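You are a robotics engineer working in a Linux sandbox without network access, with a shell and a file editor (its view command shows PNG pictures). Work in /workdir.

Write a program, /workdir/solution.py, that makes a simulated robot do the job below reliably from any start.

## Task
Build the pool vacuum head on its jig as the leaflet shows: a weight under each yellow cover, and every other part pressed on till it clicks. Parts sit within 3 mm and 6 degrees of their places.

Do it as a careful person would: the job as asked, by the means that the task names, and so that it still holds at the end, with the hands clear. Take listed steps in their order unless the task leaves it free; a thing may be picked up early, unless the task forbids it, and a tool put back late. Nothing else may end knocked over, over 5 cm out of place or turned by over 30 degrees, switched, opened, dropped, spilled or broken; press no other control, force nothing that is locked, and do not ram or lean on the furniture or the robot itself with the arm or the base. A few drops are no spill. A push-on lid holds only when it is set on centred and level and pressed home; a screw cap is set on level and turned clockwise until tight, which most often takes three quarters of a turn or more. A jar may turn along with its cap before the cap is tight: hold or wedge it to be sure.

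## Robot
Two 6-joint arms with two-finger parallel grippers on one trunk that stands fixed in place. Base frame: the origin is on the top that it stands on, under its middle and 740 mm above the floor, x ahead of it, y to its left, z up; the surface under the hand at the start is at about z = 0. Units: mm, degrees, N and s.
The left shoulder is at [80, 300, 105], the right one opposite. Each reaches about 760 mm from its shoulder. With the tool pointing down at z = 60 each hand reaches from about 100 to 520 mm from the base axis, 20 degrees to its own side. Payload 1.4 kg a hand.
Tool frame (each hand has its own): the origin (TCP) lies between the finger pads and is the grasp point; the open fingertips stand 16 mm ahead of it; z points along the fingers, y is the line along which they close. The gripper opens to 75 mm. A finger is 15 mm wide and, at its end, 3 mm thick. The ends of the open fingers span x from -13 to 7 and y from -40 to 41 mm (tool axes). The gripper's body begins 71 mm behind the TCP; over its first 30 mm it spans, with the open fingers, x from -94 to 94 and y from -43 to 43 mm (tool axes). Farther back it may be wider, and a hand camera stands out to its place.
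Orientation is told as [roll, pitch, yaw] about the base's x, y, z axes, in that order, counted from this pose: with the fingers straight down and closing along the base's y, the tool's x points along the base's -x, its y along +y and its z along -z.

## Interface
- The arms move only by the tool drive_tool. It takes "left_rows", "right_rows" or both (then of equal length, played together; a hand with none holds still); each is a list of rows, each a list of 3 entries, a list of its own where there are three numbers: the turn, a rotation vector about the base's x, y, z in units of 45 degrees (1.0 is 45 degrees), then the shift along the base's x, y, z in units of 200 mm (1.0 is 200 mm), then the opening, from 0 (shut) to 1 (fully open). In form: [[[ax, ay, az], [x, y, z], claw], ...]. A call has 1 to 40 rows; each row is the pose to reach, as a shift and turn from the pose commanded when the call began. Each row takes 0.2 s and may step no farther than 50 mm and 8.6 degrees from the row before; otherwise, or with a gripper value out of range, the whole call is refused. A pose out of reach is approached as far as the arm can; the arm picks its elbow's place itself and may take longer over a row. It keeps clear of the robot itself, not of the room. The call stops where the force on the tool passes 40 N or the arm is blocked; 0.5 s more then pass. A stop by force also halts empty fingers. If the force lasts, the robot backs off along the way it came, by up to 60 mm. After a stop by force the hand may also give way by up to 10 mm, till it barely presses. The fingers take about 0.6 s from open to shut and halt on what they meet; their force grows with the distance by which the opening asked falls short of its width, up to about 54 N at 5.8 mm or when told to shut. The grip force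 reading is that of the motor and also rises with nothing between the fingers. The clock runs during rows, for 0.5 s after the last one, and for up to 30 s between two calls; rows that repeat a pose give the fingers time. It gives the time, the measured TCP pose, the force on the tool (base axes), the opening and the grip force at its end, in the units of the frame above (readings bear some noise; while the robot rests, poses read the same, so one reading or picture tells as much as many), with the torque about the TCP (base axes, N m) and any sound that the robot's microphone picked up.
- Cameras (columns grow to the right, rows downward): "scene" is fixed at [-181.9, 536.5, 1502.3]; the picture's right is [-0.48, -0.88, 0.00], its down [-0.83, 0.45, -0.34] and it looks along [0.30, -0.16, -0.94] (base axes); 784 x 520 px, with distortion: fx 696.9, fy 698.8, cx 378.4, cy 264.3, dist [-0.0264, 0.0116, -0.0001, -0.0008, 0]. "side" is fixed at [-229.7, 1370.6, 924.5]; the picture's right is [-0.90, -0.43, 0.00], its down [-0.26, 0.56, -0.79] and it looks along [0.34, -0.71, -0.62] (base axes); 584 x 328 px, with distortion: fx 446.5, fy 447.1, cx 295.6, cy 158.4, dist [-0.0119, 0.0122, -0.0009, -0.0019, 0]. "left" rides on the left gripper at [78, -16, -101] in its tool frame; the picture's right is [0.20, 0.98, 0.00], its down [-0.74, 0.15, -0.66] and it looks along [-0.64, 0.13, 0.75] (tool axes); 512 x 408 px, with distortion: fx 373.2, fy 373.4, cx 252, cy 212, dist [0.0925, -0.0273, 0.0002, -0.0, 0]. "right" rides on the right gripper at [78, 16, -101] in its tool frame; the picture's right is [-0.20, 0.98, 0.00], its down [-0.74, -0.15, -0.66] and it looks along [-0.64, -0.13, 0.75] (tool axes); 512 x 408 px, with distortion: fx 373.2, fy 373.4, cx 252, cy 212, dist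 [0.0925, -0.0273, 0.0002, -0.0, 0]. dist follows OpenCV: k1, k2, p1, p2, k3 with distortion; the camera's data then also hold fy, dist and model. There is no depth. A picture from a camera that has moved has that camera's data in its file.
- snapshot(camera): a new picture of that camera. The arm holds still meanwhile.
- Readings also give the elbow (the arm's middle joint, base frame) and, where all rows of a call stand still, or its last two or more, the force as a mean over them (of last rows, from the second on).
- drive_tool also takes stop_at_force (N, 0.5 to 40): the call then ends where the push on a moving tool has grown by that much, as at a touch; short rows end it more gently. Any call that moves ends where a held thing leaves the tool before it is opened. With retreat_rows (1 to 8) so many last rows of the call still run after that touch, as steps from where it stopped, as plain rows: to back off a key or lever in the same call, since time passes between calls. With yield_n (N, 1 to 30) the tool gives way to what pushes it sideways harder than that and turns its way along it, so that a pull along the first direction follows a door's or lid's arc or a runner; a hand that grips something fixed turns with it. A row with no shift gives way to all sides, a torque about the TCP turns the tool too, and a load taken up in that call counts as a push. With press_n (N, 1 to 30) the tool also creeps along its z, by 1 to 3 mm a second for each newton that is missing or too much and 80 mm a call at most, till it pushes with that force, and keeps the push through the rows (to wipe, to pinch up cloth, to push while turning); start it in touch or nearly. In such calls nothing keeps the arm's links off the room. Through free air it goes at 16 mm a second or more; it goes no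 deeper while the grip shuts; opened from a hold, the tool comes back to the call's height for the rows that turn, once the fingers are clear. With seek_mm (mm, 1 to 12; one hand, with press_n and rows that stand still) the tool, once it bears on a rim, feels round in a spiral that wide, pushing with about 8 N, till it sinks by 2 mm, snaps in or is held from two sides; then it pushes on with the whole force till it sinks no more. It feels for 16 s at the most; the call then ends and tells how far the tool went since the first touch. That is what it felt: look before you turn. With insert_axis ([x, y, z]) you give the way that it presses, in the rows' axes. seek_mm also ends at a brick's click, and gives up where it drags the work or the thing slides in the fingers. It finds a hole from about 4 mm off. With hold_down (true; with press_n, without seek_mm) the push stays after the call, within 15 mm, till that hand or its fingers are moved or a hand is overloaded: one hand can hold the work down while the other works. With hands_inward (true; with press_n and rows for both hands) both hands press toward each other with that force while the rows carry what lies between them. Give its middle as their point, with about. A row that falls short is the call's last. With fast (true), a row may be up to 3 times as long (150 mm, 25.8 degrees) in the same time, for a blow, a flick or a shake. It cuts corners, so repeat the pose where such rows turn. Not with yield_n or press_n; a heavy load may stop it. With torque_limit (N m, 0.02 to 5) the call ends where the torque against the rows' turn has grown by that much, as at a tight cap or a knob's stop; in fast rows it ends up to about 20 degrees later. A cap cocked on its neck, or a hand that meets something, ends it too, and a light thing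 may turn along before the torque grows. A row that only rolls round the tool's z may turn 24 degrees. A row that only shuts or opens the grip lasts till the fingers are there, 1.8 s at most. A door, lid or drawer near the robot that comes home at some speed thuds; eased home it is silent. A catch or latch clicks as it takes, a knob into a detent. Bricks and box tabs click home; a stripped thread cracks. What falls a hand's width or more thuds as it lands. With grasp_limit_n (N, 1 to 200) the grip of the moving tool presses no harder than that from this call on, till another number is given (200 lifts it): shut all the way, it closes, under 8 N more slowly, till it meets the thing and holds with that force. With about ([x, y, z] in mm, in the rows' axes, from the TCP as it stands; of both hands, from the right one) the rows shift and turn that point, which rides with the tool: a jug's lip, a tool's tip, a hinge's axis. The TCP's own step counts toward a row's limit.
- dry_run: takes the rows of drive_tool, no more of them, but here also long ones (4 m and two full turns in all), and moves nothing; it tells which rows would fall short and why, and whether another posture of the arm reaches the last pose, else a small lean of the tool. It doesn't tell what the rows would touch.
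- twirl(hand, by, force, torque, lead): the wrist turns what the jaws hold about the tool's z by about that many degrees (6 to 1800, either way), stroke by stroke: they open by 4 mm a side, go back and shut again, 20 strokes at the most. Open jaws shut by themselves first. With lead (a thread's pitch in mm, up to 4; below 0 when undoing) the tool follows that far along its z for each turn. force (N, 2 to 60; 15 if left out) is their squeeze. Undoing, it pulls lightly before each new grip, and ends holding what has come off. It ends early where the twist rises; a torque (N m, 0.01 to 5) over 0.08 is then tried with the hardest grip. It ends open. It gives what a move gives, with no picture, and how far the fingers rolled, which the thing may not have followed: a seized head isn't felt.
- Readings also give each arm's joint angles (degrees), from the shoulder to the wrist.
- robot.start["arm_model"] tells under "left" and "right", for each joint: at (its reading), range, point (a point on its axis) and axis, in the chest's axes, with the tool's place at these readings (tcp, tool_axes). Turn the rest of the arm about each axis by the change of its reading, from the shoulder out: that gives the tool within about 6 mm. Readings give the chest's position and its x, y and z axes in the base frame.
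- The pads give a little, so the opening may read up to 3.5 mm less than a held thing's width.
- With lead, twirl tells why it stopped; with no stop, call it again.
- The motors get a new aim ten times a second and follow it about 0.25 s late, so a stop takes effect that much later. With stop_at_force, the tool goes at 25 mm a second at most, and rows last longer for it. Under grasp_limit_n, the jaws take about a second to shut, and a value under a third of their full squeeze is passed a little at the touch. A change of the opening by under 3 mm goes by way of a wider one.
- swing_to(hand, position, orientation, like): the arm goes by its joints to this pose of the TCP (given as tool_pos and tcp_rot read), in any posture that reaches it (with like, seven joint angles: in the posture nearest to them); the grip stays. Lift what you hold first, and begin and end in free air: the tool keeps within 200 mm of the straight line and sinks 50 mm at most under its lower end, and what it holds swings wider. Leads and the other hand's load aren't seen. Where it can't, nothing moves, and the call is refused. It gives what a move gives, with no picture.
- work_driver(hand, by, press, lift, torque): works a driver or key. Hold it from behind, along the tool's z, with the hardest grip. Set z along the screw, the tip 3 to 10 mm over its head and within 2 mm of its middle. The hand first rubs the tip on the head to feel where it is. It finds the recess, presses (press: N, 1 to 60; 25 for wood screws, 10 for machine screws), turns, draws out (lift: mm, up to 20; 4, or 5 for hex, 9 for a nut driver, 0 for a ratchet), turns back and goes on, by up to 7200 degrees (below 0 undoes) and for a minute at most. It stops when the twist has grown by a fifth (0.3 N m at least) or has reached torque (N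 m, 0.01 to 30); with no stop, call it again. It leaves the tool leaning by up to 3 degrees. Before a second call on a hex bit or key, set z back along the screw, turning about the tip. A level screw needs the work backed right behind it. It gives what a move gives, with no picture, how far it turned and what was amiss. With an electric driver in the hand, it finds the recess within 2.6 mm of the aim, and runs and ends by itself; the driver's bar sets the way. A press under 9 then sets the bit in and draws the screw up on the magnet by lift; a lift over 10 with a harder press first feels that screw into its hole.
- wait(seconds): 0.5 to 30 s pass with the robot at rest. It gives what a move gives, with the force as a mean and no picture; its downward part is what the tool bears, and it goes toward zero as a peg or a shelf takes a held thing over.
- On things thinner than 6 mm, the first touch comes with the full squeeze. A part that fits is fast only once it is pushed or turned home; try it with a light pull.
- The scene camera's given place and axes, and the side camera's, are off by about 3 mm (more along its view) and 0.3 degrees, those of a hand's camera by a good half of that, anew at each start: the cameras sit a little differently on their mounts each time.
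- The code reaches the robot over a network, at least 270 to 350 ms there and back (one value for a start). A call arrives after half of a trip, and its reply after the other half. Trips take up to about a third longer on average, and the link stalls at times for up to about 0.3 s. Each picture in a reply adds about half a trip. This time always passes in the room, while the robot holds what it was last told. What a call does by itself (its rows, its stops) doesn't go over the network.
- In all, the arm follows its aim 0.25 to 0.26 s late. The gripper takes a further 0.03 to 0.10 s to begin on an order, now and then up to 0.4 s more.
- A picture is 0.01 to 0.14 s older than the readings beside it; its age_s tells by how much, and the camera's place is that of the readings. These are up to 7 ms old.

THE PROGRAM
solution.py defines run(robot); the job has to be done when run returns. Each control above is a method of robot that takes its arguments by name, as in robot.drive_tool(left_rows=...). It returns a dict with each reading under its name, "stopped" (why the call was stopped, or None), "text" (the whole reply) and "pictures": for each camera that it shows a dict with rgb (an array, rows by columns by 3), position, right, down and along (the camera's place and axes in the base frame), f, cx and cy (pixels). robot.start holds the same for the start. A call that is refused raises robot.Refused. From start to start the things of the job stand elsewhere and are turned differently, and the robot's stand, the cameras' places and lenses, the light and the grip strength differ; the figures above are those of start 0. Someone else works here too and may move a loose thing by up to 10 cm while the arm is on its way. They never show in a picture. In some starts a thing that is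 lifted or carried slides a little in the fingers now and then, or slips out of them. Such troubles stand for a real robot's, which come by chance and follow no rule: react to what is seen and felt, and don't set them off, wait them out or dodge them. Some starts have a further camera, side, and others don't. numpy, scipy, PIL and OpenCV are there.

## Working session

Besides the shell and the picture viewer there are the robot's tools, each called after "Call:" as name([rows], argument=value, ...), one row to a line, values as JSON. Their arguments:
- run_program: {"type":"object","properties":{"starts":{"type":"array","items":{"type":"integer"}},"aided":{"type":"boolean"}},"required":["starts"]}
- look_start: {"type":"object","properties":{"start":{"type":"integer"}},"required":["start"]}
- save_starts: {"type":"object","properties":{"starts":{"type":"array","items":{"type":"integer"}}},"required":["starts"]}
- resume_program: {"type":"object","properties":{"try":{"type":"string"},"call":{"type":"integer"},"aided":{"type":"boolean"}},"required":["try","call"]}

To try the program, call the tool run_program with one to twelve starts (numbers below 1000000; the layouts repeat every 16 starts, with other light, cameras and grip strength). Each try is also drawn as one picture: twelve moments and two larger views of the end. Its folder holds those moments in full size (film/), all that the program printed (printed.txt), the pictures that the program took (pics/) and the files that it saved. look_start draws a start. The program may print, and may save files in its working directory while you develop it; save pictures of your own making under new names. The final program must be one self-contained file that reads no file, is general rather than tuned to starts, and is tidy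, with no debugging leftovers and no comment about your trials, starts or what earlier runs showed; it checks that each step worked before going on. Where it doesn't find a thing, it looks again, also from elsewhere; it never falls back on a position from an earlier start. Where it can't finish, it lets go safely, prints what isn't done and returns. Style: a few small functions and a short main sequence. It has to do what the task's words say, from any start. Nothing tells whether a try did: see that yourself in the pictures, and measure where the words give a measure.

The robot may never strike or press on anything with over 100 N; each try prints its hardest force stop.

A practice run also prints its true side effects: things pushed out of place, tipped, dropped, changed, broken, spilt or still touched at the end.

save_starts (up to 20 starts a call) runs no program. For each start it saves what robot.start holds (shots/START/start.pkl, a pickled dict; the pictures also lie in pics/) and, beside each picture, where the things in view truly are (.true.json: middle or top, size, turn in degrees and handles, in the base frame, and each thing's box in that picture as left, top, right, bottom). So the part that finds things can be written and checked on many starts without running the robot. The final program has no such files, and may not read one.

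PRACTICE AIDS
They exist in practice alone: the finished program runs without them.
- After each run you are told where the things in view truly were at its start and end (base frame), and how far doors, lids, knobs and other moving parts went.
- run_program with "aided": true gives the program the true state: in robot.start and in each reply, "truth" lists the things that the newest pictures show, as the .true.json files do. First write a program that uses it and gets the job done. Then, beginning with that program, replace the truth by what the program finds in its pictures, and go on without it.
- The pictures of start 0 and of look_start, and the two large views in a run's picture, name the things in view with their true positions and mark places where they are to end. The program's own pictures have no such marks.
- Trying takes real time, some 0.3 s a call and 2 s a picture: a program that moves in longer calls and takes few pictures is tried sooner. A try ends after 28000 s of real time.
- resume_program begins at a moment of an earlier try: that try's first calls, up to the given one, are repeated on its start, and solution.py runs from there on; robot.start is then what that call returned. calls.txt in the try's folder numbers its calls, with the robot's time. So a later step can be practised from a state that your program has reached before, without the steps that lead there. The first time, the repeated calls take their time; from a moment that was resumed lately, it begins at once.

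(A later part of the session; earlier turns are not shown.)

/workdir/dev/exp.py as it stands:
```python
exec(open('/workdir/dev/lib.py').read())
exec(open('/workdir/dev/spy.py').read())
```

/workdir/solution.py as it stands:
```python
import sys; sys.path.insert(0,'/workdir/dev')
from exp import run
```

```bash
cd /workdir; cat src/p6.py
```

```text
# ---------------------------------------------------------------- what is known of the bench

class Bench:
    """The plate and the parts; also where a part was looked for in vain, and tool poses that failed."""

    def __init__(self, camera, plate):
        self.plate = plate
        *boards, self.leaflet = [(shape, find_flat(camera, shape, plate @ shift(*usual, -PLATE_TOP))) for shape, usual in BESIDE_JIG]
        self.fixtures = [(PLATE, plate), (JIG, plate), *boards]
        self.ground = Relief(self.fixtures)
        self.room = Relief([self.leaflet, (WALL, plate), (ROBOT, ORIGIN)], self.ground)
        self.loose, self.seated, self.ghosts, self.shunned, self.first_picture = [], [], [], [], camera

    def things(self, without=None):
        return [(part.kind.shape, part.pose) for part in self.loose + self.seated if part is not without]

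    def relief(self, without=None):
        return Relief(self.things(without), self.room)

    def around(self, X, without=None):
        """The plate, first, and whatever else may show beside something at X."""
        return self.fixtures + [(shape, Y) for shape, Y in self.things(without) if apart(X, Y) < 220]

    def parts(self, kind):
        return [part for part in self.loose if part.kind is kind]

    def vacant(self):
        """(kind, seat on the plate) of what is still to be fitted, in the leaflet's order."""
        return [(kind, shift(*seat)) for kind in KINDS for seat in kind.seats
                if not any(part.kind is kind and apart(part.pose, self.plate @ shift(*seat)) < 1 for part in self.seated)]

    def missing(self, kind):
        return len(kind.seats) - sum(part.kind is kind for part in self.loose + self.seated)

    def on_plate(self, part):
        return (abs(apply(inv(self.plate) @ part.pose, part.kind.shape.points)[:, :2]) < [88, 178]).all(1).any()

    def astray(self, part):
        """Whether a part cannot stay where it is: on the plate, or a wheel on its side, which may roll away."""
        return self.on_plate(part) or (part.kind is WHEEL and abs(part.pose[2, 1]) > .5)

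    def forget_moved(self, camera):
        """Drops the loose parts at whose place the scene camera's picture differs from its last one,
        and the weights in whose pocket it shows the blue plate."""
        for part in self.loose[:]:
            moved = changed(part.picture or camera, camera, part)
            if moved:
                self.loose.remove(part)
            elif moved is not None:
                part.picture = camera
        for part in self.seated[:]:
            top = apply(part.pose, box(30, 10, (7,)))
            if part.kind is WEIGHT and (tints(camera.colours(camera.project(top[None])))[1] < -.5)[0, camera.shows(top)].sum() > 2:
                self.seated.remove(part)

    def take_stock(self, camera, before=None):
        """Adds the likeliest finds in a picture for the parts that are missing. Each vain look tells against a find."""
        camera.blind_to(apply(self.leaflet[1], np.r_[LEAFLET.points, box((0, 180), 424, (0,))]))
        camera.blind_to(box((-300, -55), (-300, 1000), (0,)))
        finds = list(detect(camera, self.plate, self.ground, list(filter(self.missing, KINDS)), before))
        for part, ghost in product(finds, self.ghosts):
            part.likeness -= .13 * (ghost.kind is part.kind and apart(ghost.found, part.pose) < 15)
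        for part in sorted(finds, key=lambda part: -part.likeness):
            if (part.likeness > part.kind.least and self.missing(part.kind)
                    and not any(overlap(camera, part, other) for other in self.loose + self.seated)):
                self.loose.append(part)

    def free_spots(self, kind, without=None, count=3):
        """Bare places on the table that have room for a part, within easy reach and well apart."""
        places = (BASE @ turn(z=np.arange(-55, 95, 3))[:, None] @ shift(np.arange(230, 440, 15), 0, -BASE[2, 3])).reshape(-1, 4, 4)
        relief, spots = self.relief(without), []
        room = sum(relief.at(places[:, :3, 3], int(kind.shape.radius) + extra) < 1 for extra in (8, 24, 44))
        merit = room - abs(apart(places, BASE) - 370) / 400 - np.exp(-places[:, 0, 3] / 80)
        for index in np.argsort(-merit):
            if room[index] and all(apart(places[index], spot) > 70 for spot in spots):
                spots.append(shift(*places[index, :3, 3]))
        return spots[:count]

    def resting_poses(self, kind, without=None):
        """Poses in which a part could be put down on the table."""
        poses = [spot @ shift(z=kind.height(rest)) @ turn(z=yaw) @ rest for spot in self.free_spots(kind, without)
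                 for rest, yaws in kind.rests[:kind.steady] for yaw in yaws]
        return np.reshape(poses, (-1, 4, 4))


# ---------------------------------------------------------------- planning

HOVER = 45     # the hand comes straight down from this height to wherever it takes or leaves a part
REGRASP = 14   # what it costs to put a part down and take it anew
CRAMPED = 60   # and to work where the hand may brush against something
TUCKED = inverse(shift(360, 300, 220) @ turn(y=-35) @ DOWN)[1:]
LOOKOUTS = np.r_[-140, inverse(shift(460, 300, 220) @ turn(y=-35) @ DOWN)[1:]], np.r_[45, TUCKED]


def tightness(arm, relief, q, widths, tolerance):
    """What it costs that there is little room around the hand in these postures."""
    costs, tight = np.zeros(len(q)), np.arange(len(q))
    for slack, margin, cost in (20, 8, 1.5), (14, 2, 6.5), (8, 0, CRAMPED), (3, -2, np.inf):
        if len(tight):
            tight = tight[arm.clearance(q[tight], np.minimum(widths[tight] + slack, 75), relief, margin) < min(margin, 0) - tolerance]
            costs[tight] = cost
    return costs


def effort(arm, bench, relief, tools, widths, tolerance=0):
    """What it costs to come down to each tool pose with a part of that width; infinite where that cannot be."""
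    costs, widths = np.full(tools.shape[:-2], np.inf), np.broadcast_to(widths, tools.shape[:-2])
    able = (tools[..., 2, 2] < -.4) & (abs(tools[..., 2, 1]) < .45) & (widths < 72)
    if able.any():
        q = arm.calibration.joints(tools[able])
        fine = (leeway(q) > 3) & (apart(forward(raised(q, HOVER)), shift(z=HOVER) @ forward(q)) < 16)
        able[able.copy()], q = fine, q[fine]
    if able.any():
        T = tools[able]
        costs[able] = (tightness(arm, relief, q, widths[able], tolerance) + abs(q[:, 5]) / 100 + np.exp((46 - q[:, 2]) / 7)
                       + 6 * np.exp(-leeway(q) / 10) + 4 * np.exp(-leeway(raised(q, HOVER)) / 4)
                       + 4 * np.arccos(-T[:, 2, 2].clip(-1, 1)) + 10 * abs(T[:, 2, 1])
                       + sum(12 * np.exp(-(norm((T - bad)[:, :2, 3], axis=1) / 20) ** 2 - (angle(T, bad) / 15) ** 2) for bad in bench.shunned))
    return costs


def skewed(X, skew, tool):
    """X, turned by a rotation vector about the point that a tool pinches."""
    pivot = shift(*np.moveaxis(tool @ [0, 0, 11, 1], -1, 0)[:3])
    return pivot @ turn(*skew) @ inv(pivot) @ X


def grip_costs(arm, bench, relief, kind, X, skew=(0, 0, 0), coarse=False):
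    """The cost and the tool's pose of each grip on a part at X."""
    twins = kind.twins[::3 if coarse and len(kind.twins) > 4 else 1]
    tools = X @ twins[:, None] @ np.array([grip.pose for grip in kind.grips])
    tools = skewed(tools, skew, tools)
    costs = effort(arm, bench, relief, tools, [grip.width + norm(skew) / 2 for grip in kind.grips])
    costs[(tools @ [0, 0, 16, 1])[..., 2] + HOVER - 10 < apply(X, kind.shape.points)[:, 2].max()] = np.inf
    best = costs.argmin(0), np.arange(len(kind.grips))
    return costs[best] + [grip.cost / 2 for grip in kind.grips], tools[best]


@dataclass
class Move:
    cost: float
    part: Part
    grip: Grip
    tool: np.ndarray
    skew: np.ndarray  # rotation vector by which the closing jaws turn the part
    onward: np.ndarray
    stops: np.ndarray

    @property
    def stop(self):
        """Where the part is put down on the way, or None."""
        return None if self.stops is None else self.stops[self.part.kind.grips.index(self.grip)]

    @property
    def width(self):
        return self.grip.width + norm(self.skew) / 2


def best_pick(arm, bench, part, onward, stops=None):
    """The best way to take a part, given for each grip what it costs from there on and where it stops.
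    On its way to the table a part may be taken askew, and a wheel also leaning."""
    moves, relief, rolling = [], bench.relief(part), unit(np.cross([0, 0, 1], part.pose[:3, 1]))[:2]
    rolling *= np.sign(rolling @ (part.pose - BASE)[:2, 3])
    skews = product((0, -10, -19, -27), (0, -8, 8, -16, 16)) if part.kind is WHEEL else product([0], (0, -13, 13, -26, 26))
    for lean, yaw in [(0, 0)] if stops is None else skews:
        skew, extra = np.r_[lean * rolling, yaw], abs(yaw) / 2 + abs(lean) / 2
        if all(move.cost > onward.min() + extra for move in moves) or not moves:
            costs, tools = grip_costs(arm, bench, relief, part.kind, part.pose, skew)
            g = (costs + onward).argmin()
            moves.append(Move(costs[g] + onward[g] + extra, part, part.kind.grips[g], tools[g], skew, onward, stops))
    return min(moves, key=lambda move: move.cost)


def plan(arm, bench, parts, seat, aside=False):
    """The best first move on the way of one of the parts to a seat; aside, it is one to the table."""
    kind, only = parts[0].kind, parts[0] if len(parts) == 1 else None
    relief = bench.relief(only)
    direct = grip_costs(arm, bench, bench.room if aside else relief, kind, seat)[0]
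    direct[[not grip.suits_seat for grip in kind.grips]] = np.inf
    moves = [best_pick(arm, bench, part, direct + (np.inf if aside else 0)) for part in parts]
    if min(move.cost for move in moves) > REGRASP + 4 and len(poses := bench.resting_poses(kind, None if aside else only)):
        resting, onward = np.array([grip_costs(arm, bench, relief, kind, X, coarse=True)[0] for X in poses]), direct
        for _ in range(3):
            via = resting + REGRASP + (resting + onward).min(1, keepdims=True)
            onward = np.minimum(direct, via.min(0))
        moves += [best_pick(arm, bench, part, via.min(0), poses[via.argmin(0)]) for part in parts]
    return min(moves, key=lambda move: move.cost)


def next_move(arm, bench, kind, seat):
    """Takes stray parts first, and clears away what keeps the hand from the parts or from their seat."""
    def aside(part):
        return plan(arm, bench, [part], bench.plate @ shift(*part.kind.seats[-1]), aside=True)

    def distance(other):
        return min(apart(other.pose, X) for X in (seat, *[part.pose for part in parts]))

    def cost_without(other):
        bench.loose.remove(other)
        cost = plan(arm, bench, parts, seat).cost
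        bench.loose.append(other)
        return cost

    parts = bench.parts(kind)
    for part in filter(bench.astray, bench.loose):
        move = plan(arm, bench, [part], seat) if part.kind is kind else aside(part)
        if move.cost < (np.inf if bench.on_plate(part) else CRAMPED):
            return move
    best = plan(arm, bench, parts, seat)
    if best.cost > CRAMPED:
        eased = {other: cost_without(other) for other in sorted(bench.loose, key=distance) if other not in parts and distance(other) < 220}
        for other in sorted(eased, key=eased.get):
            if eased[other] <= best.cost - 25 and (move := aside(other)).cost < best.cost:
                return move
    return best


def raised(q, height):
    """The posture with the hand that much higher, as nearly as the joints allow."""
    return within_limits(inverse(shift(z=height) @ forward(q)), np.minimum(q[..., 2], 42)) if height else q


def travel(arm, bench, goal):
    """Goes to a posture by the shortest way that passes well clear of everything."""
    start, relief, best = arm.joints, bench.relief(), (np.inf, None, None)
    opening = arm.gap if arm.held else arm.opening
    ends = [[raised(q, height) for height in (0, 45, 100, 170)] for q in (start, goal)]
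    ways = [[start, a, b, goal] for a, b in product(*ends)]
    ways += [[start, a, np.r_[a[0], bent], np.r_[b[0], bent], b, goal] for a, b in product(*ends) for bent in (a[1:], b[1:], TUCKED)]
    for way in sorted(ways, key=lambda way: len(between(way, 1.5))):
        q = between(way, 1.5)
        if len(q) > best[0]:
            break
        near, wide = (arm.clearance(q, opening, relief, margin) for margin in (.5, 22))
        cost = len(q) + 15 * np.clip(1 - wide / 22, 0, 1).sum() + 300 * (near < 0).sum()
        if cost < best[0]:
            best = cost, way, near
    _, way, near = best
    if near.min() < min(-3, near[0] - 3):
        raise Setback('no free way')
    arm.follow(way[1:])


def viewpoint(arm, bench, target, distance):
    """A posture from which the hand camera looks down steeply on a point, from about this distance; or None."""
    azimuth = np.degrees(np.arctan2(*(target - BASE[:3, 3])[1::-1]))
    pitch, roll, spin, farther = np.array(list(product(range(-60, 31, 10), range(-40, 41, 10), range(-110, 111, 20), (1, 1.2, 1.5, 1.9)))).T
    turns = turn(z=azimuth) @ turn(y=pitch) @ turn(x=roll) @ turn(z=spin) @ DOWN
    cameras = turns @ MOUNT
    lines = cameras[:, :3, :3] @ unit(np.array([0, -.2, 1]))
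    q = arm.calibration.joints(shift(*(target - distance * farther[:, None] * lines - cameras[:, :3, 3]).T) @ turns)
    costs = abs(lines[:, 2] + .87) + farther / 4 + np.exp((28 - q[:, 2]) / 10) + abs(roll) / 400 + abs(spin) / 2000
    able, relief = np.flatnonzero(leeway(q) > 5), bench.relief()
    able = able[arm.clearance(q[able], 75, relief, 14) > 15]
    if not len(able):
        return None
    costs[able] += .3 * (arm.clearance(q[able], 75, relief, 50) < 0)
    return q[able[costs[able].argmin()]]
```

```bash
cd /workdir; cat src/p7.py
```

```text
# ---------------------------------------------------------------- looking

# x, y, z from the plate's middle, yaw, pitch, roll
PLATE_VIEWS = ((0, -20, 110, 0, 3, 0), (-20, 100, 100, 75, 10, 0), (0, -60, 90, 60, 10, -5), (20, -60, 120, -10, -12, 10),
               (5, -110, 100, -70, 20, 5), (-10, 20, 100, -75, 22, -4), (0, 130, 100, -50, 15, 0), (10, 60, 80, 20, 10, -12))


def belief_along(frame, X, *spreads):
    """A belief about X whose spreads are given along the axes of another frame."""
    axes = np.kron(np.eye(2), frame[:3, :3].T @ X[:3, :3])
    return axes.T @ belief(*spreads) @ axes


def find_bench(arm):
    """Lifts the arm out of the scene camera's way, and finds the plate and what lies around it."""
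    arm.follow([np.r_[arm.joints[0], TUCKED]])
    for lookout in LOOKOUTS * 2:
        arm.follow([lookout])
        camera = arm.look_from('scene')
        plate = find_plate(camera, shift(300, 350, PLATE_TOP), 210)
        plate, score = fit(camera, PLATE, plate, belief(10, 10, .1, .1, .1, 3), [(JIG, plate)], (5, 3, 2))
        if score > .3:
            bench = Bench(camera, plate)
            bench.take_stock(camera, bench.first_picture)
            return bench
    raise Setback('the base plate was not found')


def calibrate(arm, bench):
    """Learns from views of the plate where the hand truly is."""
    sights = []
    for x, y, z, yaw, pitch, roll in PLATE_VIEWS:
        q = arm.calibration.joints(shift(*bench.plate[:3, 3] + [x, y, z]) @ turn(z=yaw) @ turn(y=pitch) @ turn(x=roll) @ DOWN)
        if leeway(q) < 2 or arm.clearance(q, 75, bench.relief(), 22) < 15:
            continue
        travel(arm, bench, q)
        camera = arm.look()
        for _, finger, _ in fingers(75).solids:
            camera.blind_to(apply(arm.tool, finger.points))
        seen = find_plate(camera, bench.plate, 45)
        seen, score = fit(camera, PLATE, seen, belief(20, 20, 8, 3, 3, 5), [(JIG, seen), *bench.things()], (20, 12, 8, 5, 3, 2))
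        if score > .45:
            sights.append((arm.joints, bench.plate @ inv(seen) @ camera.pose))
            arm.calibration = Calibration.solve(sights)
    if len(sights) < 3:
        raise Setback('too few clear views of the plate')


def measure(arm, bench, part):
    """Corrects a loose part's pose by the hand camera: finely if that has seen it there, else by a search."""
    camera, kind = arm.look(), part.kind

    def best_fit(guesses, *spreads):
        fits = [fit(camera, kind.shape, X, belief_along(ORIGIN, X, *spreads), bench.around(X, part), (12, 8, 5, 3, 2)) for X in guesses]
        return max(fits, key=lambda found: found[1] - apart(found[0], part.pose) / 200)

    X, score = part.pose, 0
    if part.measured:
        across = (0, 0), (-4, 0), (4, 0), (0, -4), (0, 4)
        X, score = best_fit([shift(*camera.pose[:3, :2] @ step) @ part.pose for step in across], 1.2, 1.2, 1.2, 1.5, 1.5, 2)
    if score < .55:
        guesses = [part.pose] + [Y for _, Y in search(camera, kind, part.pose[:3, 3], 18 + kind.shape.radius / 2, bench.ground)[:3]]
        found = best_fit([Y @ turn(z=roll) for Y in guesses for roll in ((0, -35, 35) if kind is HANDLE else (0,))], 10, 10, 3, 4, 4, 10)
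        if found[1] > score + .1:
            X, score = found
    if score < min(kind.least, .33 if part.measured else .43):
        bench.loose.remove(part)
        bench.ghosts += [part] * (part.found is not None)
        raise Setback(f'the {kind.name} is not where it was seen')
    part.pose, part.measured = kind.twin(X, part.pose), True


def face(arm, bench, target, distance):
    """Points the hand camera at a place, if it can."""
    q = viewpoint(arm, bench, target, distance)
    if q is not None:
        arm.opening = 75
        travel(arm, bench, q)
    return q is not None


def inspect(arm, bench, part):
    """Has a close look at a part, unless it had one; tells whether it did."""
    if not part.measured and face(arm, bench, part.pose[:3, 3], 150 + 1.7 * part.kind.shape.radius):
        measure(arm, bench, part)
        return True
    return False


def sweep(arm, bench, kind):
    """Goes over the bench with the hand camera till it finds a part of this kind."""
    for azimuth, radius in product((60, 35, 10, -15, -40, -65, 85), (260, 400, 560)):
        with suppress(Setback):
            if face(arm, bench, apply(BASE @ turn(z=azimuth), [radius, 0, -90]), 320):
                bench.take_stock(arm.look())
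        if bench.parts(kind):
            return


def survey(arm, bench):
    """Brings the bench up to date, looking from elsewhere as long as parts are missing."""
    travel(arm, bench, LOOKOUTS[0])
    camera = arm.look_from('scene')
    bench.forget_moved(camera)
    bench.take_stock(camera, bench.first_picture)
    if any(map(bench.missing, KINDS)):
        travel(arm, bench, LOOKOUTS[1])
        bench.take_stock(arm.look_from('scene'))
    kind, _ = bench.vacant()[0]
    if not bench.parts(kind):
        bench.ghosts.clear()
        sweep(arm, bench, kind)
    for part in bench.loose:
        if part.kind is HANDLE or bench.on_plate(part):
            inspect(arm, bench, part)


def choose(arm, bench, kind, seat):
    """The next move. Before it takes a roundabout way or gives up, it has a close look at the parts in question."""
    while bench.parts(kind):
        move = next_move(arm, bench, kind, seat)
        hindered = move.cost > CRAMPED or not (move.part.kind is kind or bench.astray(move.part))
        doubtful = [move.part, *bench.parts(kind)] if hindered else [] if move.stop is None else [move.part]
        if not any(inspect(arm, bench, part) for part in doubtful):
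            if move.cost == np.inf:
                raise Setback(f'no way to take a {kind.name} to its seat')
            return move
    raise Setback(f'no {kind.name} found')


def sight_held(arm, bench, camera):
    """Corrects the held part's pose, as it may have slid in the fingers; tells whether it is seen well."""
    held, tool = arm.held, arm.tool
    shape, scenery = held.kind.shape, bench.around(tool)

    def fit_slid(x, z, swing):
        X = tool @ shift(x, 0, z + 11) @ turn(y=swing) @ shift(z=-11) @ held.pose
        return fit(camera, shape, X, belief_along(tool, X, 5, 1.2, 5, 2.5, 8, 2.5), scenery, (12, 8, 5, 3, 2))

    X = tool @ held.pose
    X, score = fit(camera, shape, X, belief_along(tool, X, .7, .7, .5, .7, .5, .7), scenery, (5, 3, 2))
    slides = product((0, -9, 9), (0, -7, 7), (0, -16, 16)) if score < .5 else [(0, 0, 0)]
    slid = max((fit_slid(*slide) for slide in slides), key=lambda found: found[1])
    if slid[1] > score + .08:
        X, score = slid
    if score > .3:
        held.pose = inv(tool) @ X
    return score > .3


def sight_plate(bench, camera, kind, X):
    """The plate's pose in a picture that also shows a part at X, and how well it fits."""
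    return fit(camera, PLATE, bench.plate, belief(4, 4, 3, 1, 1, 1.5), [(kind.shape, X), *bench.around(X)[1:]], (12, 8, 5, 3, 2))


def sight_seat(arm, bench):
    """Finds the held part and the plate in one picture; corrects the one's pose and gives the other's."""
    camera = arm.look()
    seen = sight_held(arm, bench, camera)
    plate, score = sight_plate(bench, camera, arm.held.kind, arm.tool @ arm.held.pose)
    if not seen or score < .3:
        raise Setback(f'the {arm.held.kind.name} or its seat is not seen well')
    return plate


# ---------------------------------------------------------------- handling

def hover(arm, bench, tool):
    arm.purpose = [tool]
    travel(arm, bench, raised(arm.calibration.joints(tool), HOVER))


def widest_opening(arm, relief, tool, width):
    q, openings = arm.calibration.joints(tool), np.minimum(width + np.array([24, 16, 8, 5]), 75)
    return next((opening for margin in (2, 0) for opening in openings[:3] if arm.clearance(q, opening, relief, margin) > 0), openings[3])


def pick(arm, bench, move):
    """Takes a part after two looks at it, and gives the move as it turned out."""
    part, name = move.part, move.part.kind.name
    arm.opening = widest_opening(arm, bench.relief(part), move.tool, move.width)
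    if (move.tool @ MOUNT)[2, 2] < -.53:
        hover(arm, bench, move.tool)
        measure(arm, bench, part)
    else:
        inspect(arm, bench, part)
    move = best_pick(arm, bench, part, move.onward, move.stops)
    if move.cost == np.inf:
        raise Setback(f'the {name} lies otherwise than it seemed')
    arm.opening = widest_opening(arm, bench.relief(part), move.tool, move.width)
    hover(arm, bench, move.tool)
    grip = inv(part.pose) @ move.tool
    over = apply(part.pose, part.kind.shape.points)[:, 2].max() + 8 - apply(move.tool, [0, 0, 16])[2]
    for _ in range(2):
        arm.settle(shift(z=over) @ part.pose @ grip, 1)
        before = part.pose
        measure(arm, bench, part)
        if apart(before, part.pose) > 15 or angle(before, part.pose) > 20:
            raise Setback(f'the {name} lies otherwise than it seemed')
        if apart(before, part.pose) < 4:
            break
    arm.settle(shift(z=over) @ part.pose @ grip, 1)
    if norm(arm.settle(part.pose @ grip)) > 4:
        raise Setback(f'the fingers do not get down beside the {name}')
    arm.set_jaws(*np.arange(arm.opening - 4, move.grip.width - 4, -4), 0)
    bench.loose.remove(part)
    if not move.grip.width - 5 < arm.gap < move.width + 4:
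        raise Setback(f'the fingers missed the {name}')
    pose = inv(arm.tool) @ skewed(part.pose, move.skew, arm.tool)
    arm.held, arm.held_width = Part(part.kind, shift(y=-pose[1, 3]) @ pose), arm.gap
    arm.move(shift(z=HOVER) @ arm.tool)
    return move


def landing(arm, bench, poses, steadiness=0):
    """The best tool pose that brings the held part to one of these poses; steadiness favours the present turn."""
    twins = arm.held.kind.twins[::3 if len(poses) > 1 and len(arm.held.kind.twins) > 4 else 1]
    tools = (np.array(poses)[:, None] @ twins @ inv(arm.held.pose)).reshape(-1, 4, 4)
    costs = effort(arm, bench, bench.relief(), tools, min(arm.gap, 70), 3) + steadiness * angle(tools, arm.tool)
    if not np.isfinite(costs).any():
        raise Setback(f'the {arm.held.kind.name} cannot be placed as it is held')
    return tools[costs.argmin()]


def lower(arm, goal, height, lag):
    """Goes down from a height over the goal till a click, or till the hand stays this far behind; gives the height aimed at."""
    while not arm.clicked and height > -12:
        height -= 1.5
        miss = arm.move(shift(z=height) @ goal)
        if -miss[2] > lag:
            break
        if height > arm.held.kind.entry:
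            arm.lead += np.clip(.7 * miss, -1, 1) * [1, 1, .5]
    return height


def wiggle(arm):
    """Feels round in a small spiral, so that a part that bears on a rim slips in."""
    arm.play([shift(k / 9 * np.cos(k), k / 9 * np.sin(k)) @ arm.command for k in range(1, 23)] + [arm.command])


def let_go(arm, bench):
    """Opens gently and rises; gives the part that was left."""
    part, arm.held = Part(arm.held.kind, arm.tool @ arm.held.pose), None
    arm.set_jaws(arm.gap - 1, arm.gap + 3, widest_opening(arm, bench.relief(), arm.tool, arm.gap + 2))
    arm.move(shift(z=HOVER) @ arm.tool)
    return part


def put_down(arm, bench, poses):
    hover(arm, bench, landing(arm, bench, poses))
    sight_held(arm, bench, arm.look())
    goal = landing(arm, bench, poses, .1)
    if angle(goal, arm.tool) > 10 or apart(goal, arm.tool) > HOVER + 20:
        hover(arm, bench, goal)
    arm.settle(shift(z=7) @ goal, 1)
    arm.clicked = False
    arm.move(shift(z=lower(arm, goal, 7, 1.8) + 1.5) @ goal)
    bench.loose.append(let_go(arm, bench))


def line_up(arm, bench, seat):
    """Brings the held part just over its seat till two looks agree; gives the tool pose that seats it."""
    plate = sight_seat(arm, bench)
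    goal = plate @ inv(bench.plate) @ landing(arm, bench, [bench.plate @ seat], .1)
    if angle(goal, arm.tool) > 10:
        hover(arm, bench, goal)
    for _ in range(4):
        arm.settle(shift(z=arm.held.kind.entry + 7) @ goal, 1)
        goals = sight_seat(arm, bench) @ seat @ arm.held.kind.twins @ inv(arm.held.pose)
        before, goal = goal, goals[angle(goals, goal).argmin()]
        if norm((goal - before)[:2, 3]) < 1.5 and angle(goal, before) < 2.5:
            break
    return goal


def press_home(arm, goal):
    """Lowers the held part into its seat; tells whether it clicked or, if it has no catch, sank."""
    kind = arm.held.kind
    arm.clicked = False
    height = lower(arm, goal, kind.entry + 7, 2.8 if kind.clicks else 2)
    if not arm.clicked:
        wiggle(arm)
    *off, proud = (arm.tool - goal)[:3, 3]
    if not kind.clicks:
        return proud < 2.6 and norm(off) < 3
    lower(arm, goal, height, 7 if proud < 6 else 4)
    return arm.clicked


def check_seated(arm, bench, part, seat):
    """A part with a catch must not have popped out, and one without must be seen in its seat; else it counts as loose."""
    seated = arm.clicked
    if not part.kind.clicks:
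        camera = arm.look()
        part.pose, score = fit(camera, part.kind.shape, part.pose, belief(4, 4, 3, 4, 4, 4), bench.around(part.pose))
        plate, _ = sight_plate(bench, camera, part.kind, part.pose)
        seated = score > .3 and apart(part.pose, plate @ seat) < 2.6 and angle(part.kind.twin(part.pose, plate), plate) < 3.5
    if not seated:
        bench.loose.append(part)
        raise Setback(f'the {part.kind.name} does not sit in its seat')


def insert(arm, bench, seat):
    kind = arm.held.kind
    hover(arm, bench, landing(arm, bench, [bench.plate @ seat]))
    for _ in range(3):
        goal = line_up(arm, bench, seat)
        if press_home(arm, goal):
            arm.move(shift(z=-2 if kind.clicks else 0) @ arm.tool)
            part = let_go(arm, bench)
            check_seated(arm, bench, part, seat)
            bench.seated.append(Part(kind, bench.plate @ seat))
            return
        arm.move(shift(z=kind.entry + 15) @ goal)
    raise Setback(f'the {kind.name} does not go home')


def recover(arm, bench):
    """Lifts the hand, and puts down what it holds: steadily if it can, else as it hangs."""
    bench.shunned += arm.purpose
    with suppress(Setback):
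        if not arm.held and not arm.opening:
            arm.set_jaws(arm.gap + 10)
        arm.move(shift(z=HOVER) @ arm.tool)
    with suppress(Setback):
        if arm.held:
            put_down(arm, bench, bench.resting_poses(arm.held.kind))
    with suppress(Setback):
        if arm.held:
            kind, hanging = arm.held.kind, DOWN @ shift(*-arm.held.pose[:3, 3]) @ arm.held.pose
            put_down(arm, bench, [spot @ shift(z=kind.height(hanging) + 8) @ hanging for spot in bench.free_spots(kind)])


# ---------------------------------------------------------------- the job

def advance(arm, bench):
    """One move: a part to the next seat, or to the table on its way there."""
    if arm.held:
        raise Setback(f'the {arm.held.kind.name} is still in the hand')
    arm.purpose = []
    survey(arm, bench)
    kind, seat = bench.vacant()[0]
    move = pick(arm, bench, choose(arm, bench, kind, bench.plate @ seat))
    if move.stop is None:
        insert(arm, bench, seat)
    else:
        put_down(arm, bench, [move.stop])


def assemble(arm, bench):
    """Goes on till all seats are filled, or twenty moves in a row have filled none."""
    best = idle = 0
    while bench.vacant() and idle < 20:
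        try:
            advance(arm, bench)
        except Setback as why:
            print(f'Trying again: {why}.')
            recover(arm, bench)
        best, idle = (len(bench.seated), 0) if len(bench.seated) > best else (best, idle + 1)


def run(robot):
    arm = Arm(robot)
    try:
        bench = find_bench(arm)
        calibrate(arm, bench)
    except Setback as why:
        print(f'Nothing is built: {why}.')
        return
    assemble(arm, bench)
    with suppress(Setback):
        travel(arm, bench, LOOKOUTS[0])
    left = Counter(kind.name for kind, _ in bench.vacant())
    print('Not fitted: ' + ', '.join(f'{count} x {name}' for name, count in left.items()) if left else 'The vacuum head is built.')
```

```bash
cd /workdir; cat dev/lib.py dev/spy.py dev/h.py lg.py fv.py dev/ed.py t45.py t31.py
```

```text
import glob
for f in sorted(glob.glob('/workdir/src/p[1-9].py')): exec(compile(open(f).read(),f,'exec'))
import sys,pickle,time,json;sys.path.insert(0,'/workdir')
from mont import mont
np.set_printoptions(precision=2,suppress=True,linewidth=170)
def draw(cam,shape,X,others=(),z=2,im=None,crop=0):
    if im is None: im=cv2.resize(cam.rgb[...,::-1].clip(0,255).astype(np.uint8),None,fx=z,fy=z,interpolation=cv2.INTER_CUBIC)
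    E=visible_edges(cam,shape,X,others,False)
    if len(E.points):
        _,e,w=seek_edges(cam,E,X,2)
        for p,g in zip((cam.project(apply(X,E.points))+.5)*z-.5,(w>.2)&(abs(e)<1.2)): cv2.circle(im,tuple((p*16).astype(int).tolist()),12,(0,255,0) if g else (0,0,255),-1,cv2.LINE_AA,4)
    if crop: im=cv2.getRectSubPix(im,(crop*z,crop*z),tuple((cam.project(X[:3,3])*z).tolist()))
    return im
# development harness: logs every step, keeps the pictures and the winning fits
import traceback,builtins
_G=globals();_S=dict(fits=[],n=0,t=0,cam=None,truth=None)
def _log(*a): builtins.print(*a,file=_S['f'],flush=True)
def print(*a): _log('!!',*a);builtins.print('%.0fs'%_S['t'],*a) if not str(a[0]).startswith('Trying') else 0
def _wrap(name,after=None,before=None):
    f=_G[name]
    def g(*a,**k):
        if before: before(*a,**k)
        _S['fits']=[] if name in('measure','sight_held','check_seated') else _S['fits'];r=None
        try: r=f(*a,**k);return r
        finally:
            if after: after(r,*a,**k)
    _G[name]=g
_fit=fit
def fit(camera,shape,X,prior,others=(),*a,**k):
    r=_fit(camera,shape,X,prior,others,*a,**k);_S['fits'].append((camera,shape,X,r[0],r[1],others))
    if shape is PLATE and _S.get('cal'): _S['calfits'].append('%.2f'%r[1])
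    return r
def _name(sh): return next((k for k,v in _G.items() if v is sh or getattr(v,'shape',0) is sh and isinstance(v,Kind)),None)
def _shown(tag,arm):
    im=None;o=[];keep=[]
    for sh in dict.fromkeys(f[1] for f in _S['fits']):
        F=[f for f in _S['fits'] if f[1] is sh];c,_,X0,X,sc,others=max(F,key=lambda f:f[4])
        if tag in('seat','held') and sh is not PLATE:
            c,_,X0,X,sc,others=min(F,key=lambda f:abs(f[3]-arm.tool@arm.held.pose).sum());o+=['(%.2f %.2f)'%(F[0][4],max(f[4] for f in F[1:]))]
        im=draw(c,sh,X,others,im=im,z=1);keep.append((_name(sh),F[0][2],X,[(_name(s),Y) for s,Y in others]))
        o+=['%.2f/%d'%(sc,len(F)),(X-F[0][2])[:3,3].round(1),twist(X@inv(F[0][2]))[3:].round(1)]
    if im is not None: cv2.imwrite('f%04d_%s.jpg'%(_S['n'],tag),im);pickle.dump((c.pose,arm.tool,arm.gap,keep),open('f%04d.pkl'%_S['n'],'wb'))
    _log('  #%d'%_S['n'],tag,*o)
_wrap('measure',lambda r,arm,b,p,*a:_shown('m_'+p.kind.name[:3],arm))
_wrap('sight_held',lambda r,arm,b,c:_shown('held',arm) if not b.on_plate(Part(arm.held.kind,arm.tool@arm.held.pose)) else 0)
_wrap('sight_seat',lambda r,arm,b:_shown('seat',arm))
_wrap('check_seated',lambda r,arm,b,p,s:_shown('check',arm))
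_wrap('calibrate',lambda r,arm,b:(_S.update(cal=0),_log('cal',*_S['calfits'],twist(inv(BASE)@arm.calibration.stand@BASE),arm.calibration.offsets)),lambda *a:_S.update(cal=1,calfits=[]))
_wrap('survey',lambda r,arm,b:_log('%.0fs cpu %.0f call %d survey'%(_S['t'],time.process_time(),_S['n']),[b.missing(k) for k in KINDS],'seated',len(b.seated)))
def _mv(m): return None if m is None else '%s at %s like %.2f cost %.0f w %d skew %s q %s stop %s'%(m.part.kind.name,m.part.pose[:3,3].round(),m.part.likeness,m.cost,m.grip.width,m.skew.round(),inverse(m.tool).round(),None if m.stop is None else (m.stop[:3,3].round(),m.stop[2,:3].round(1)))
def _dump(arm,b):
    P=lambda L:[(KINDS.index(p.kind),p.pose,p.likeness,p.measured) for p in L]
    pickle.dump(dict(plate=b.plate,boards=[X for _,X in b.fixtures[2:]],leaflet=b.leaflet[1],loose=P(b.loose),seated=P(b.seated),shunned=b.shunned,cal=vars(arm.calibration),reading=arm.reading,gap=arm.gap,
        held=arm.held and P([arm.held])),open('b%04d.pkl'%_S['n'],'wb'))
_wrap('recover',None,_dump);_wrap('next_move',None,lambda arm,b,*a:_dump(arm,b))
_wrap('inspect',lambda r,arm,b,p:r is not False and _log('   inspected',p.kind.name,p.pose[:3,3].round(),'q',arm.joints.round()))
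_ts=Bench.take_stock
def _t(self,*a):
    old=self.loose[:];_ts(self,*a);new=[p for p in self.loose if p not in old]
    if new: _log('   found',*['%s %s %.2f;'%(p.kind.name[:3],p.pose[:3,3].round().astype(int),p.likeness) for p in new])
Bench.take_stock=_t
_wrap('next_move',lambda r,*a:_log(' plan',_mv(r)))
_wrap('pick',lambda r,arm,*a:_log(' picked',_mv(r),'gap',arm.gap))
_wrap('press_home',lambda r,arm,g:_log(' pressed',arm.held and arm.held.kind.name,r,(arm.tool-g)[:3,3].round(1),'lead',arm.lead.round(1),'lags',*_S['lags']),lambda *a:_S.update(lags=[]))
_wrap('put_down',lambda r,arm,*a:_log(' put down lags',*_S['lags']),lambda *a:_S.update(lags=[]))
_wrap('wiggle',lambda *a:_S['lags'].append('W'))
_move=Arm.move;_S['lags']=[]
def _m(self,*a,**k):
    c=self.clicked;r=_move(self,*a,**k);_S['lags'].append('%.1f'%-r[2]+('*' if self.clicked and not c else ''));return r
Arm.move=_m
_look=Arm.look
def _l(self):
    n,b=_S['n'],self.reading;c=_look(self)
    if _S['n']>n+1: _log('  look x%d moved %.1f %.1f'%(_S['n']-n,apart(b,self.reading),angle(b,self.reading)))
    return c
Arm.look=_l
class _Robot:
    def __init__(s,r): s.r=r;s.start=r.start;s.Refused=r.Refused
    def drive_tool(s,**k):
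        _S['n']+=1;r=s.r.drive_tool(**k);_S['t']=r['time'];_S['last']=r
        x={a:v for a,v in r.items() if not a.startswith(('left_','right_','chest','left joints','right joints','stopped in','stops so far')) and a not in('text','time','truth','pictures') and v and v!='snap'}
        F=norm(r['left_ft_force'])
        if x or F>25: _log('  call',_S['n'],x,'F',r['left_ft_force'],'at',r['left_tool_pos'])
        return r
    def snapshot(s,**k):
        _S['n']+=1;return s.r.snapshot(**k)
_run=run
def run(robot):
    _S['f']=open('out.txt','w');t0=time.time()
    try: _run(_Robot(robot))
    except Exception: _log(traceback.format_exc());raise
    finally: _log('real',time.strftime('%H:%M:%S',time.gmtime(t0)),time.strftime('%H:%M:%S'))
exec(open('/workdir/dev/lib.py').read())
from PIL import Image
def pic(run,n,name='left'):
    d=json.load(open(f'/workdir/runs/{run}/pics/{n:03d}_{name}.json'));d['rgb']=np.array(Image.open(f'/workdir/runs/{run}/pics/{n:03d}_{name}.png').convert('RGB'));return d
import os
def callpic(run,c):
    calls=[int(l.split()[0]) for l in open(f'runs/{run}/calls.txt') if 'snapshot' in l]
    pics=sorted((int(f.split('_')[0]),f.split('_')[1][:-4]) for f in os.listdir(f'runs/{run}/pics') if f.endswith('.png'))
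    return pic(run,*pics[len(pics)-len(calls):][calls.index(c)])
def cam_at(run,n,pose,tool,gap):
    c=Camera(callpic(run,n));c.pose=pose;c.screens=[(fingers(round(gap)),tool)];c.blind[360:]=1;return c
def hviews(run):
    X,cams=pickle.load(open(f'runs/{run}/handle.pkl','rb'));return X,[cam_at(run,n,p,t,g) for p,t,g,n in cams]
def shape_of(n):
    v=globals().get(n);return v.shape if isinstance(v,Kind) else v
def logged(run,n):
    pose,tool,gap,keep=pickle.load(open(f'runs/{run}/f{n:04d}.pkl','rb'))
    return cam_at(run,n,pose,tool,gap),tool,[(shape_of(a),X0,X,[(shape_of(s),Y) for s,Y in o if s]) for a,X0,X,o in keep]
import glob
def dump_at(run,n):
    f=[x for x in sorted(glob.glob(f'runs/{run}/b*.pkl')) if int(x[-8:-4])>=n]
    return pickle.load(open(f[0],'rb'))
def restore(run,n):
    d=dump_at(run,n);b=Bench.__new__(Bench);b.plate=d['plate'];b.leaflet=(LEAFLET,d['leaflet'])
    b.fixtures=[(PLATE,b.plate),(JIG,b.plate),(RACK,d['boards'][0]),(NEST,d['boards'][1])]
    b.ground=Relief(b.fixtures);b.room=Relief([b.leaflet,(WALL,b.plate),(ROBOT,ORIGIN)],b.ground)
    P=lambda L:[Part(KINDS[k],X,l,X,m) for k,X,l,m in L]
    b.loose,b.seated,b.ghosts,b.shunned,b.first_picture=P(d['loose']),P(d['seated']),[],d['shunned'],None
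    a=Arm.__new__(Arm);a.calibration=Calibration();vars(a.calibration).update(d['cal']);a.reading=a.command=d['reading'];a.gap=d['gap'];a.opening=75
    a.held=d['held'] and P(d['held'])[0];a.lead=np.zeros(3);a.follow=lambda w:print('follow',*[q.round() for q in w])
    return a,b
import sys,re,glob
# compact log: only unusual lines, repeats dropped
for a in sys.argv[1:]:
    f=glob.glob('runs/'+a.replace(':','_start')+'/out.txt')[0];print('==',f);seen={};last='';n=0
    for l in open(f):
        l=l.rstrip()
        if l.startswith('  #'): last=l
        m=re.match(r'(\d+)s cpu \d+ call (\d+)',l)
        if m: n=m.group(2);continue
        if l.startswith(' plan'): plan=l
        if re.match(r'  #|cal |real|   inspected| picked| put down| plan| pressed .* True|  look',l) or l.startswith('   found') and l.count(';')>10: continue
        if 'Trying' in l: l=f'{l[17:90]} <{n}> | {last[2:42]} | '+re.sub(r' like \S+| skew \[ ?-?0\. +-?0\. +-?0\.\]|array|\.(?=[ \],])','',plan[6:] if 'plan' in dir() else '')[:120]
        l=l.replace("left hand out of reach, approached as far as the arm can","short").replace("(the readings are from after the stop); the commanded pose is now the measured one","")
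        key=re.sub(r'[-\d. ]+','',l)[:45];seen[key]=seen.get(key,0)+1
        if seen[key]<=4: print(l[:250])
    print({k[:30]:v for k,v in seen.items() if v>4})
import sys,glob
from mont import mont
import cv2
ims=[];run=None
for a in sys.argv[2:]:
    if not a.isdigit(): run=glob.glob('runs/'+a.replace(':','_start'))[0];continue
    im=cv2.imread(glob.glob(f'{run}/f{int(a):04d}_*')[0])[:340,50:470].copy();cv2.putText(im,a,(5,18),0,.6,(0,0,255),2);ims.append(im)
mont(ims,'v/a.png',int(sys.argv[1]),1)
def sub(p,a,b):
    p='/workdir/src/'+p;s=open(p).read();assert a in s,(p,a);open(p,'w').write(s.replace(a,b))
exec(open('dev/h.py').read())
for run,n in (('019_start38',637),('019_start38',639),('019_start41',int(sorted(glob.glob('runs/019_start41/b*'))[-8][-8:-4])),('019_start33',int(sorted(glob.glob('runs/019_start33/b*'))[-8][-8:-4])),('019_start47',23)):
    a,b=restore(run,n);b.shunned=[];k,s=b.vacant()[0];t=time.process_time()
    m=next_move(a,b,k,b.plate@s);q=a.calibration.joints(m.tool);print(m.part.kind.name,m.part.pose[:3,3].round(),round(m.cost),q.round(),m.width,m.skew.round(),round(time.process_time()-t,1))
from t16 import *
def true_bench(s,rng=None):
    arm,B=fake(s);T=json.load(open(f'shots/{s-16}/pics/000_scene.true.json'));T=T if isinstance(T,list) else T['things']
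    C=np.array([t['centre'][:2] for t in T if 'wheel' in t['name'] or 'weight' in t['name']],float);pairs=[]
    for p in B.loose:
        d=norm(C-p.pose[:2,3],axis=1)
        if d.min()<32 and p.kind in KINDS[:3]: pairs.append((p.pose[:2,3],C[d.argmin()]))
    a,b=map(np.array,zip(*pairs));z=lambda v:(v-v.mean(0))@[1,1j];th=np.degrees(np.angle((z(b)*z(a).conj()).sum()))
    M=shift(*a.mean(0))@turn(z=-th)@shift(*-b.mean(0))
    e=Calibration.USUAL.copy()
    if rng: e+=rng.normal(size=17)*Calibration.SPREAD*np.r_[.3,.3,.5,.5,.5,0,np.ones(11)]
    arm.calibration=Calibration(e);arm.calibration.stand=M@arm.calibration.stand
    return arm,B
def dry(arm,B):
    out=[]
    for k in KINDS:
        out.append(k.name[:3])
        for seat in k.seats:
            S=B.plate@shift(*seat);o=''
            for n in range(6*bool(B.parts(k))):
                m=next_move(arm,B,k,S)
                if m.cost==np.inf: o+='FAIL'+str([p.pose[:2,3].round().tolist() for p in B.loose if p.kind is k]);break
                o+=('' if m.part.kind is k else m.part.kind.name[:3])+'%.0f'%m.cost;j3=arm.calibration.joints(m.tool)[2]
                if j3<42: o+='[J%d]'%j3
                if (m.tool@MOUNT)[2,2]>-.53:
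                    try: q=viewpoint(arm,B,m.part.pose[:3,3],150+1.7*m.part.kind.shape.radius);el=np.degrees(np.arcsin(-(forward(q)@MOUNT)[2,2]));o+='<e%d,J%d>'%(el,q[2]) if el<45 or q[2]<45 else ''
                    except Setback: o+='NOVIEW'
                if m.stop is None: B.loose.remove(m.part);B.seated.append(Part(k,S));break
                m.part.pose=m.stop;o+='(%d%s,%d)>'%(m.skew[2],'L'*bool(m.skew[0]),m.grip.width)
            out.append(o)
    return ' '.join(out)
if __name__=='__main__':
  for s in map(int,sys.argv[1:]):
    t=time.time();o=dry(*true_bench(s%100,np.random.default_rng(s) if s>100 else None));print(s%100-16,'%.0fs'%(time.time()-t),o,flush=True)
```

```bash
cd /workdir; cp -r src src_bak3; printf "import sys; sys.path.insert(0,'/workdir/dev')\nfrom res import run\n" > solution.py; sed -n '634,640p' runs/019_start38/calls.txt; ls runs/019_start38 | grep '^b' | tr '\n' ' '; grep -n "call 63[0-9]" runs/019_start38/out.txt
```

```text
634 1103.3 s drive_tool
635 1105.0 s drive_tool
636 1110.2 s drive_tool
637 1110.6 s snapshot
638 1133.6 s drive_tool
639 1134.0 s snapshot
640 1156.7 s drive_tool
b0020.pkl b0052.pkl b0090.pkl b0122.pkl b0124.pkl b0157.pkl b0185.pkl b0212.pkl b0242.pkl b0277.pkl b0279.pkl b0308.pkl b0339.pkl b0377.pkl b0421.pkl b0465.pkl b0511.pkl b0554.pkl b0594.pkl b0637.pkl b0639.pkl b0646.pkl b0650.pkl b0652.pkl b0655.pkl b0658.pkl b0661.pkl b0663.pkl b0666.pkl b0669.pkl b0672.pkl b0674.pkl b0677.pkl b0679.pkl b0682.pkl b0684.pkl b0687.pkl b0689.pkl b0748.pkl b0807.pkl b0866.pkl b0925.pkl b0984.pkl b1043.pkl b1102.pkl b1161.pkl b1220.pkl b1279.pkl b1338.pkl 162:1110s cpu 157 call 637 survey [0, 0, 0, 0, 0] seated 15
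```

Call:
resume_program(try="019_start38", call=637)

```text
start 38: the program ran to its end; ended at 1594 s after 260 calls; force stops 0; side effects: none; picture: runs/021_start38/film.png
truly, at the start (base frame, mm): steel weight middle [150.0, 94.0, 7.0], turned 144.0 degrees; steel weight middle [276.0, 62.0, 7.0], turned -69.0 degrees; steel weight middle [557.0, -9.0, 7.0], turned 38.0 degrees; steel weight middle [401.0, 138.0, 7.0], turned -29.0 degrees; vacuum wheel middle [168.0, 569.0, 18.0], turned -34.0 degrees; vacuum wheel middle [602.0, 750.0, 18.0], turned 148.0 degrees; vacuum wheel middle [345.0, 776.0, 28.0], turned -40.0 degrees; vacuum wheel middle [123.0, 664.0, 18.0], turned -88.0 degrees; vacuum wheel middle [210.0, 663.0, 18.0], turned 87.0 degrees; vacuum wheel middle [414.0, 612.0, 18.0], turned -94.0 degrees; vacuum wheel middle [582.0, 664.0, 18.0], turned -48.0 degrees; vacuum wheel middle [227.0, 855.0, 18.0], turned -169.0 degrees; weight cover middle [466.0, 348.0, 9.0], turned -69.0 degrees; weight cover middle [461.0, 241.0, 9.0], turned 21.0 degrees; weight cover middle [480.0, 60.0, 9.0], turned 175.0 degrees; weight cover middle [566.0, 106.0, 9.0], turned 106.0 degrees
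truly, at the end (base frame, mm): steel weight middle [314.0, 474.0, 32.0], turned -90.0 degrees; steel weight middle [314.0, 264.0, 32.0], turned -90.0 degrees; steel weight middle [315.0, 536.0, 32.0], turned 90.0 degrees; steel weight middle [314.0, 326.0, 32.0], turned -90.0 degrees; vacuum wheel middle [373.0, 255.0, 34.0], turned -89.0 degrees; vacuum wheel middle [257.0, 545.0, 34.0], turned 91.0 degrees; vacuum wheel middle [257.0, 255.0, 34.0], turned -90.0 degrees; vacuum wheel middle [372.0, 350.0, 34.0], turned -90.0 degrees; vacuum wheel middle [373.0, 450.0, 34.0], turned -89.0 degrees; vacuum wheel middle [373.0, 545.0, 34.0], turned -89.0 degrees; vacuum wheel middle [257.0, 450.0, 34.0], turned -89.0 degrees; vacuum wheel middle [257.0, 350.0, 34.0], turned 91.0 degrees; weight cover middle [315.0, 264.0, 35.0], turned -89.0 degrees; weight cover middle [315.0, 326.0, 34.0], turned 90.0 degrees; weight cover middle [311.0, 472.0, 38.0], turned 90.0 degrees; weight cover middle [315.0, 536.0, 35.0], turned 90.0 degrees
```

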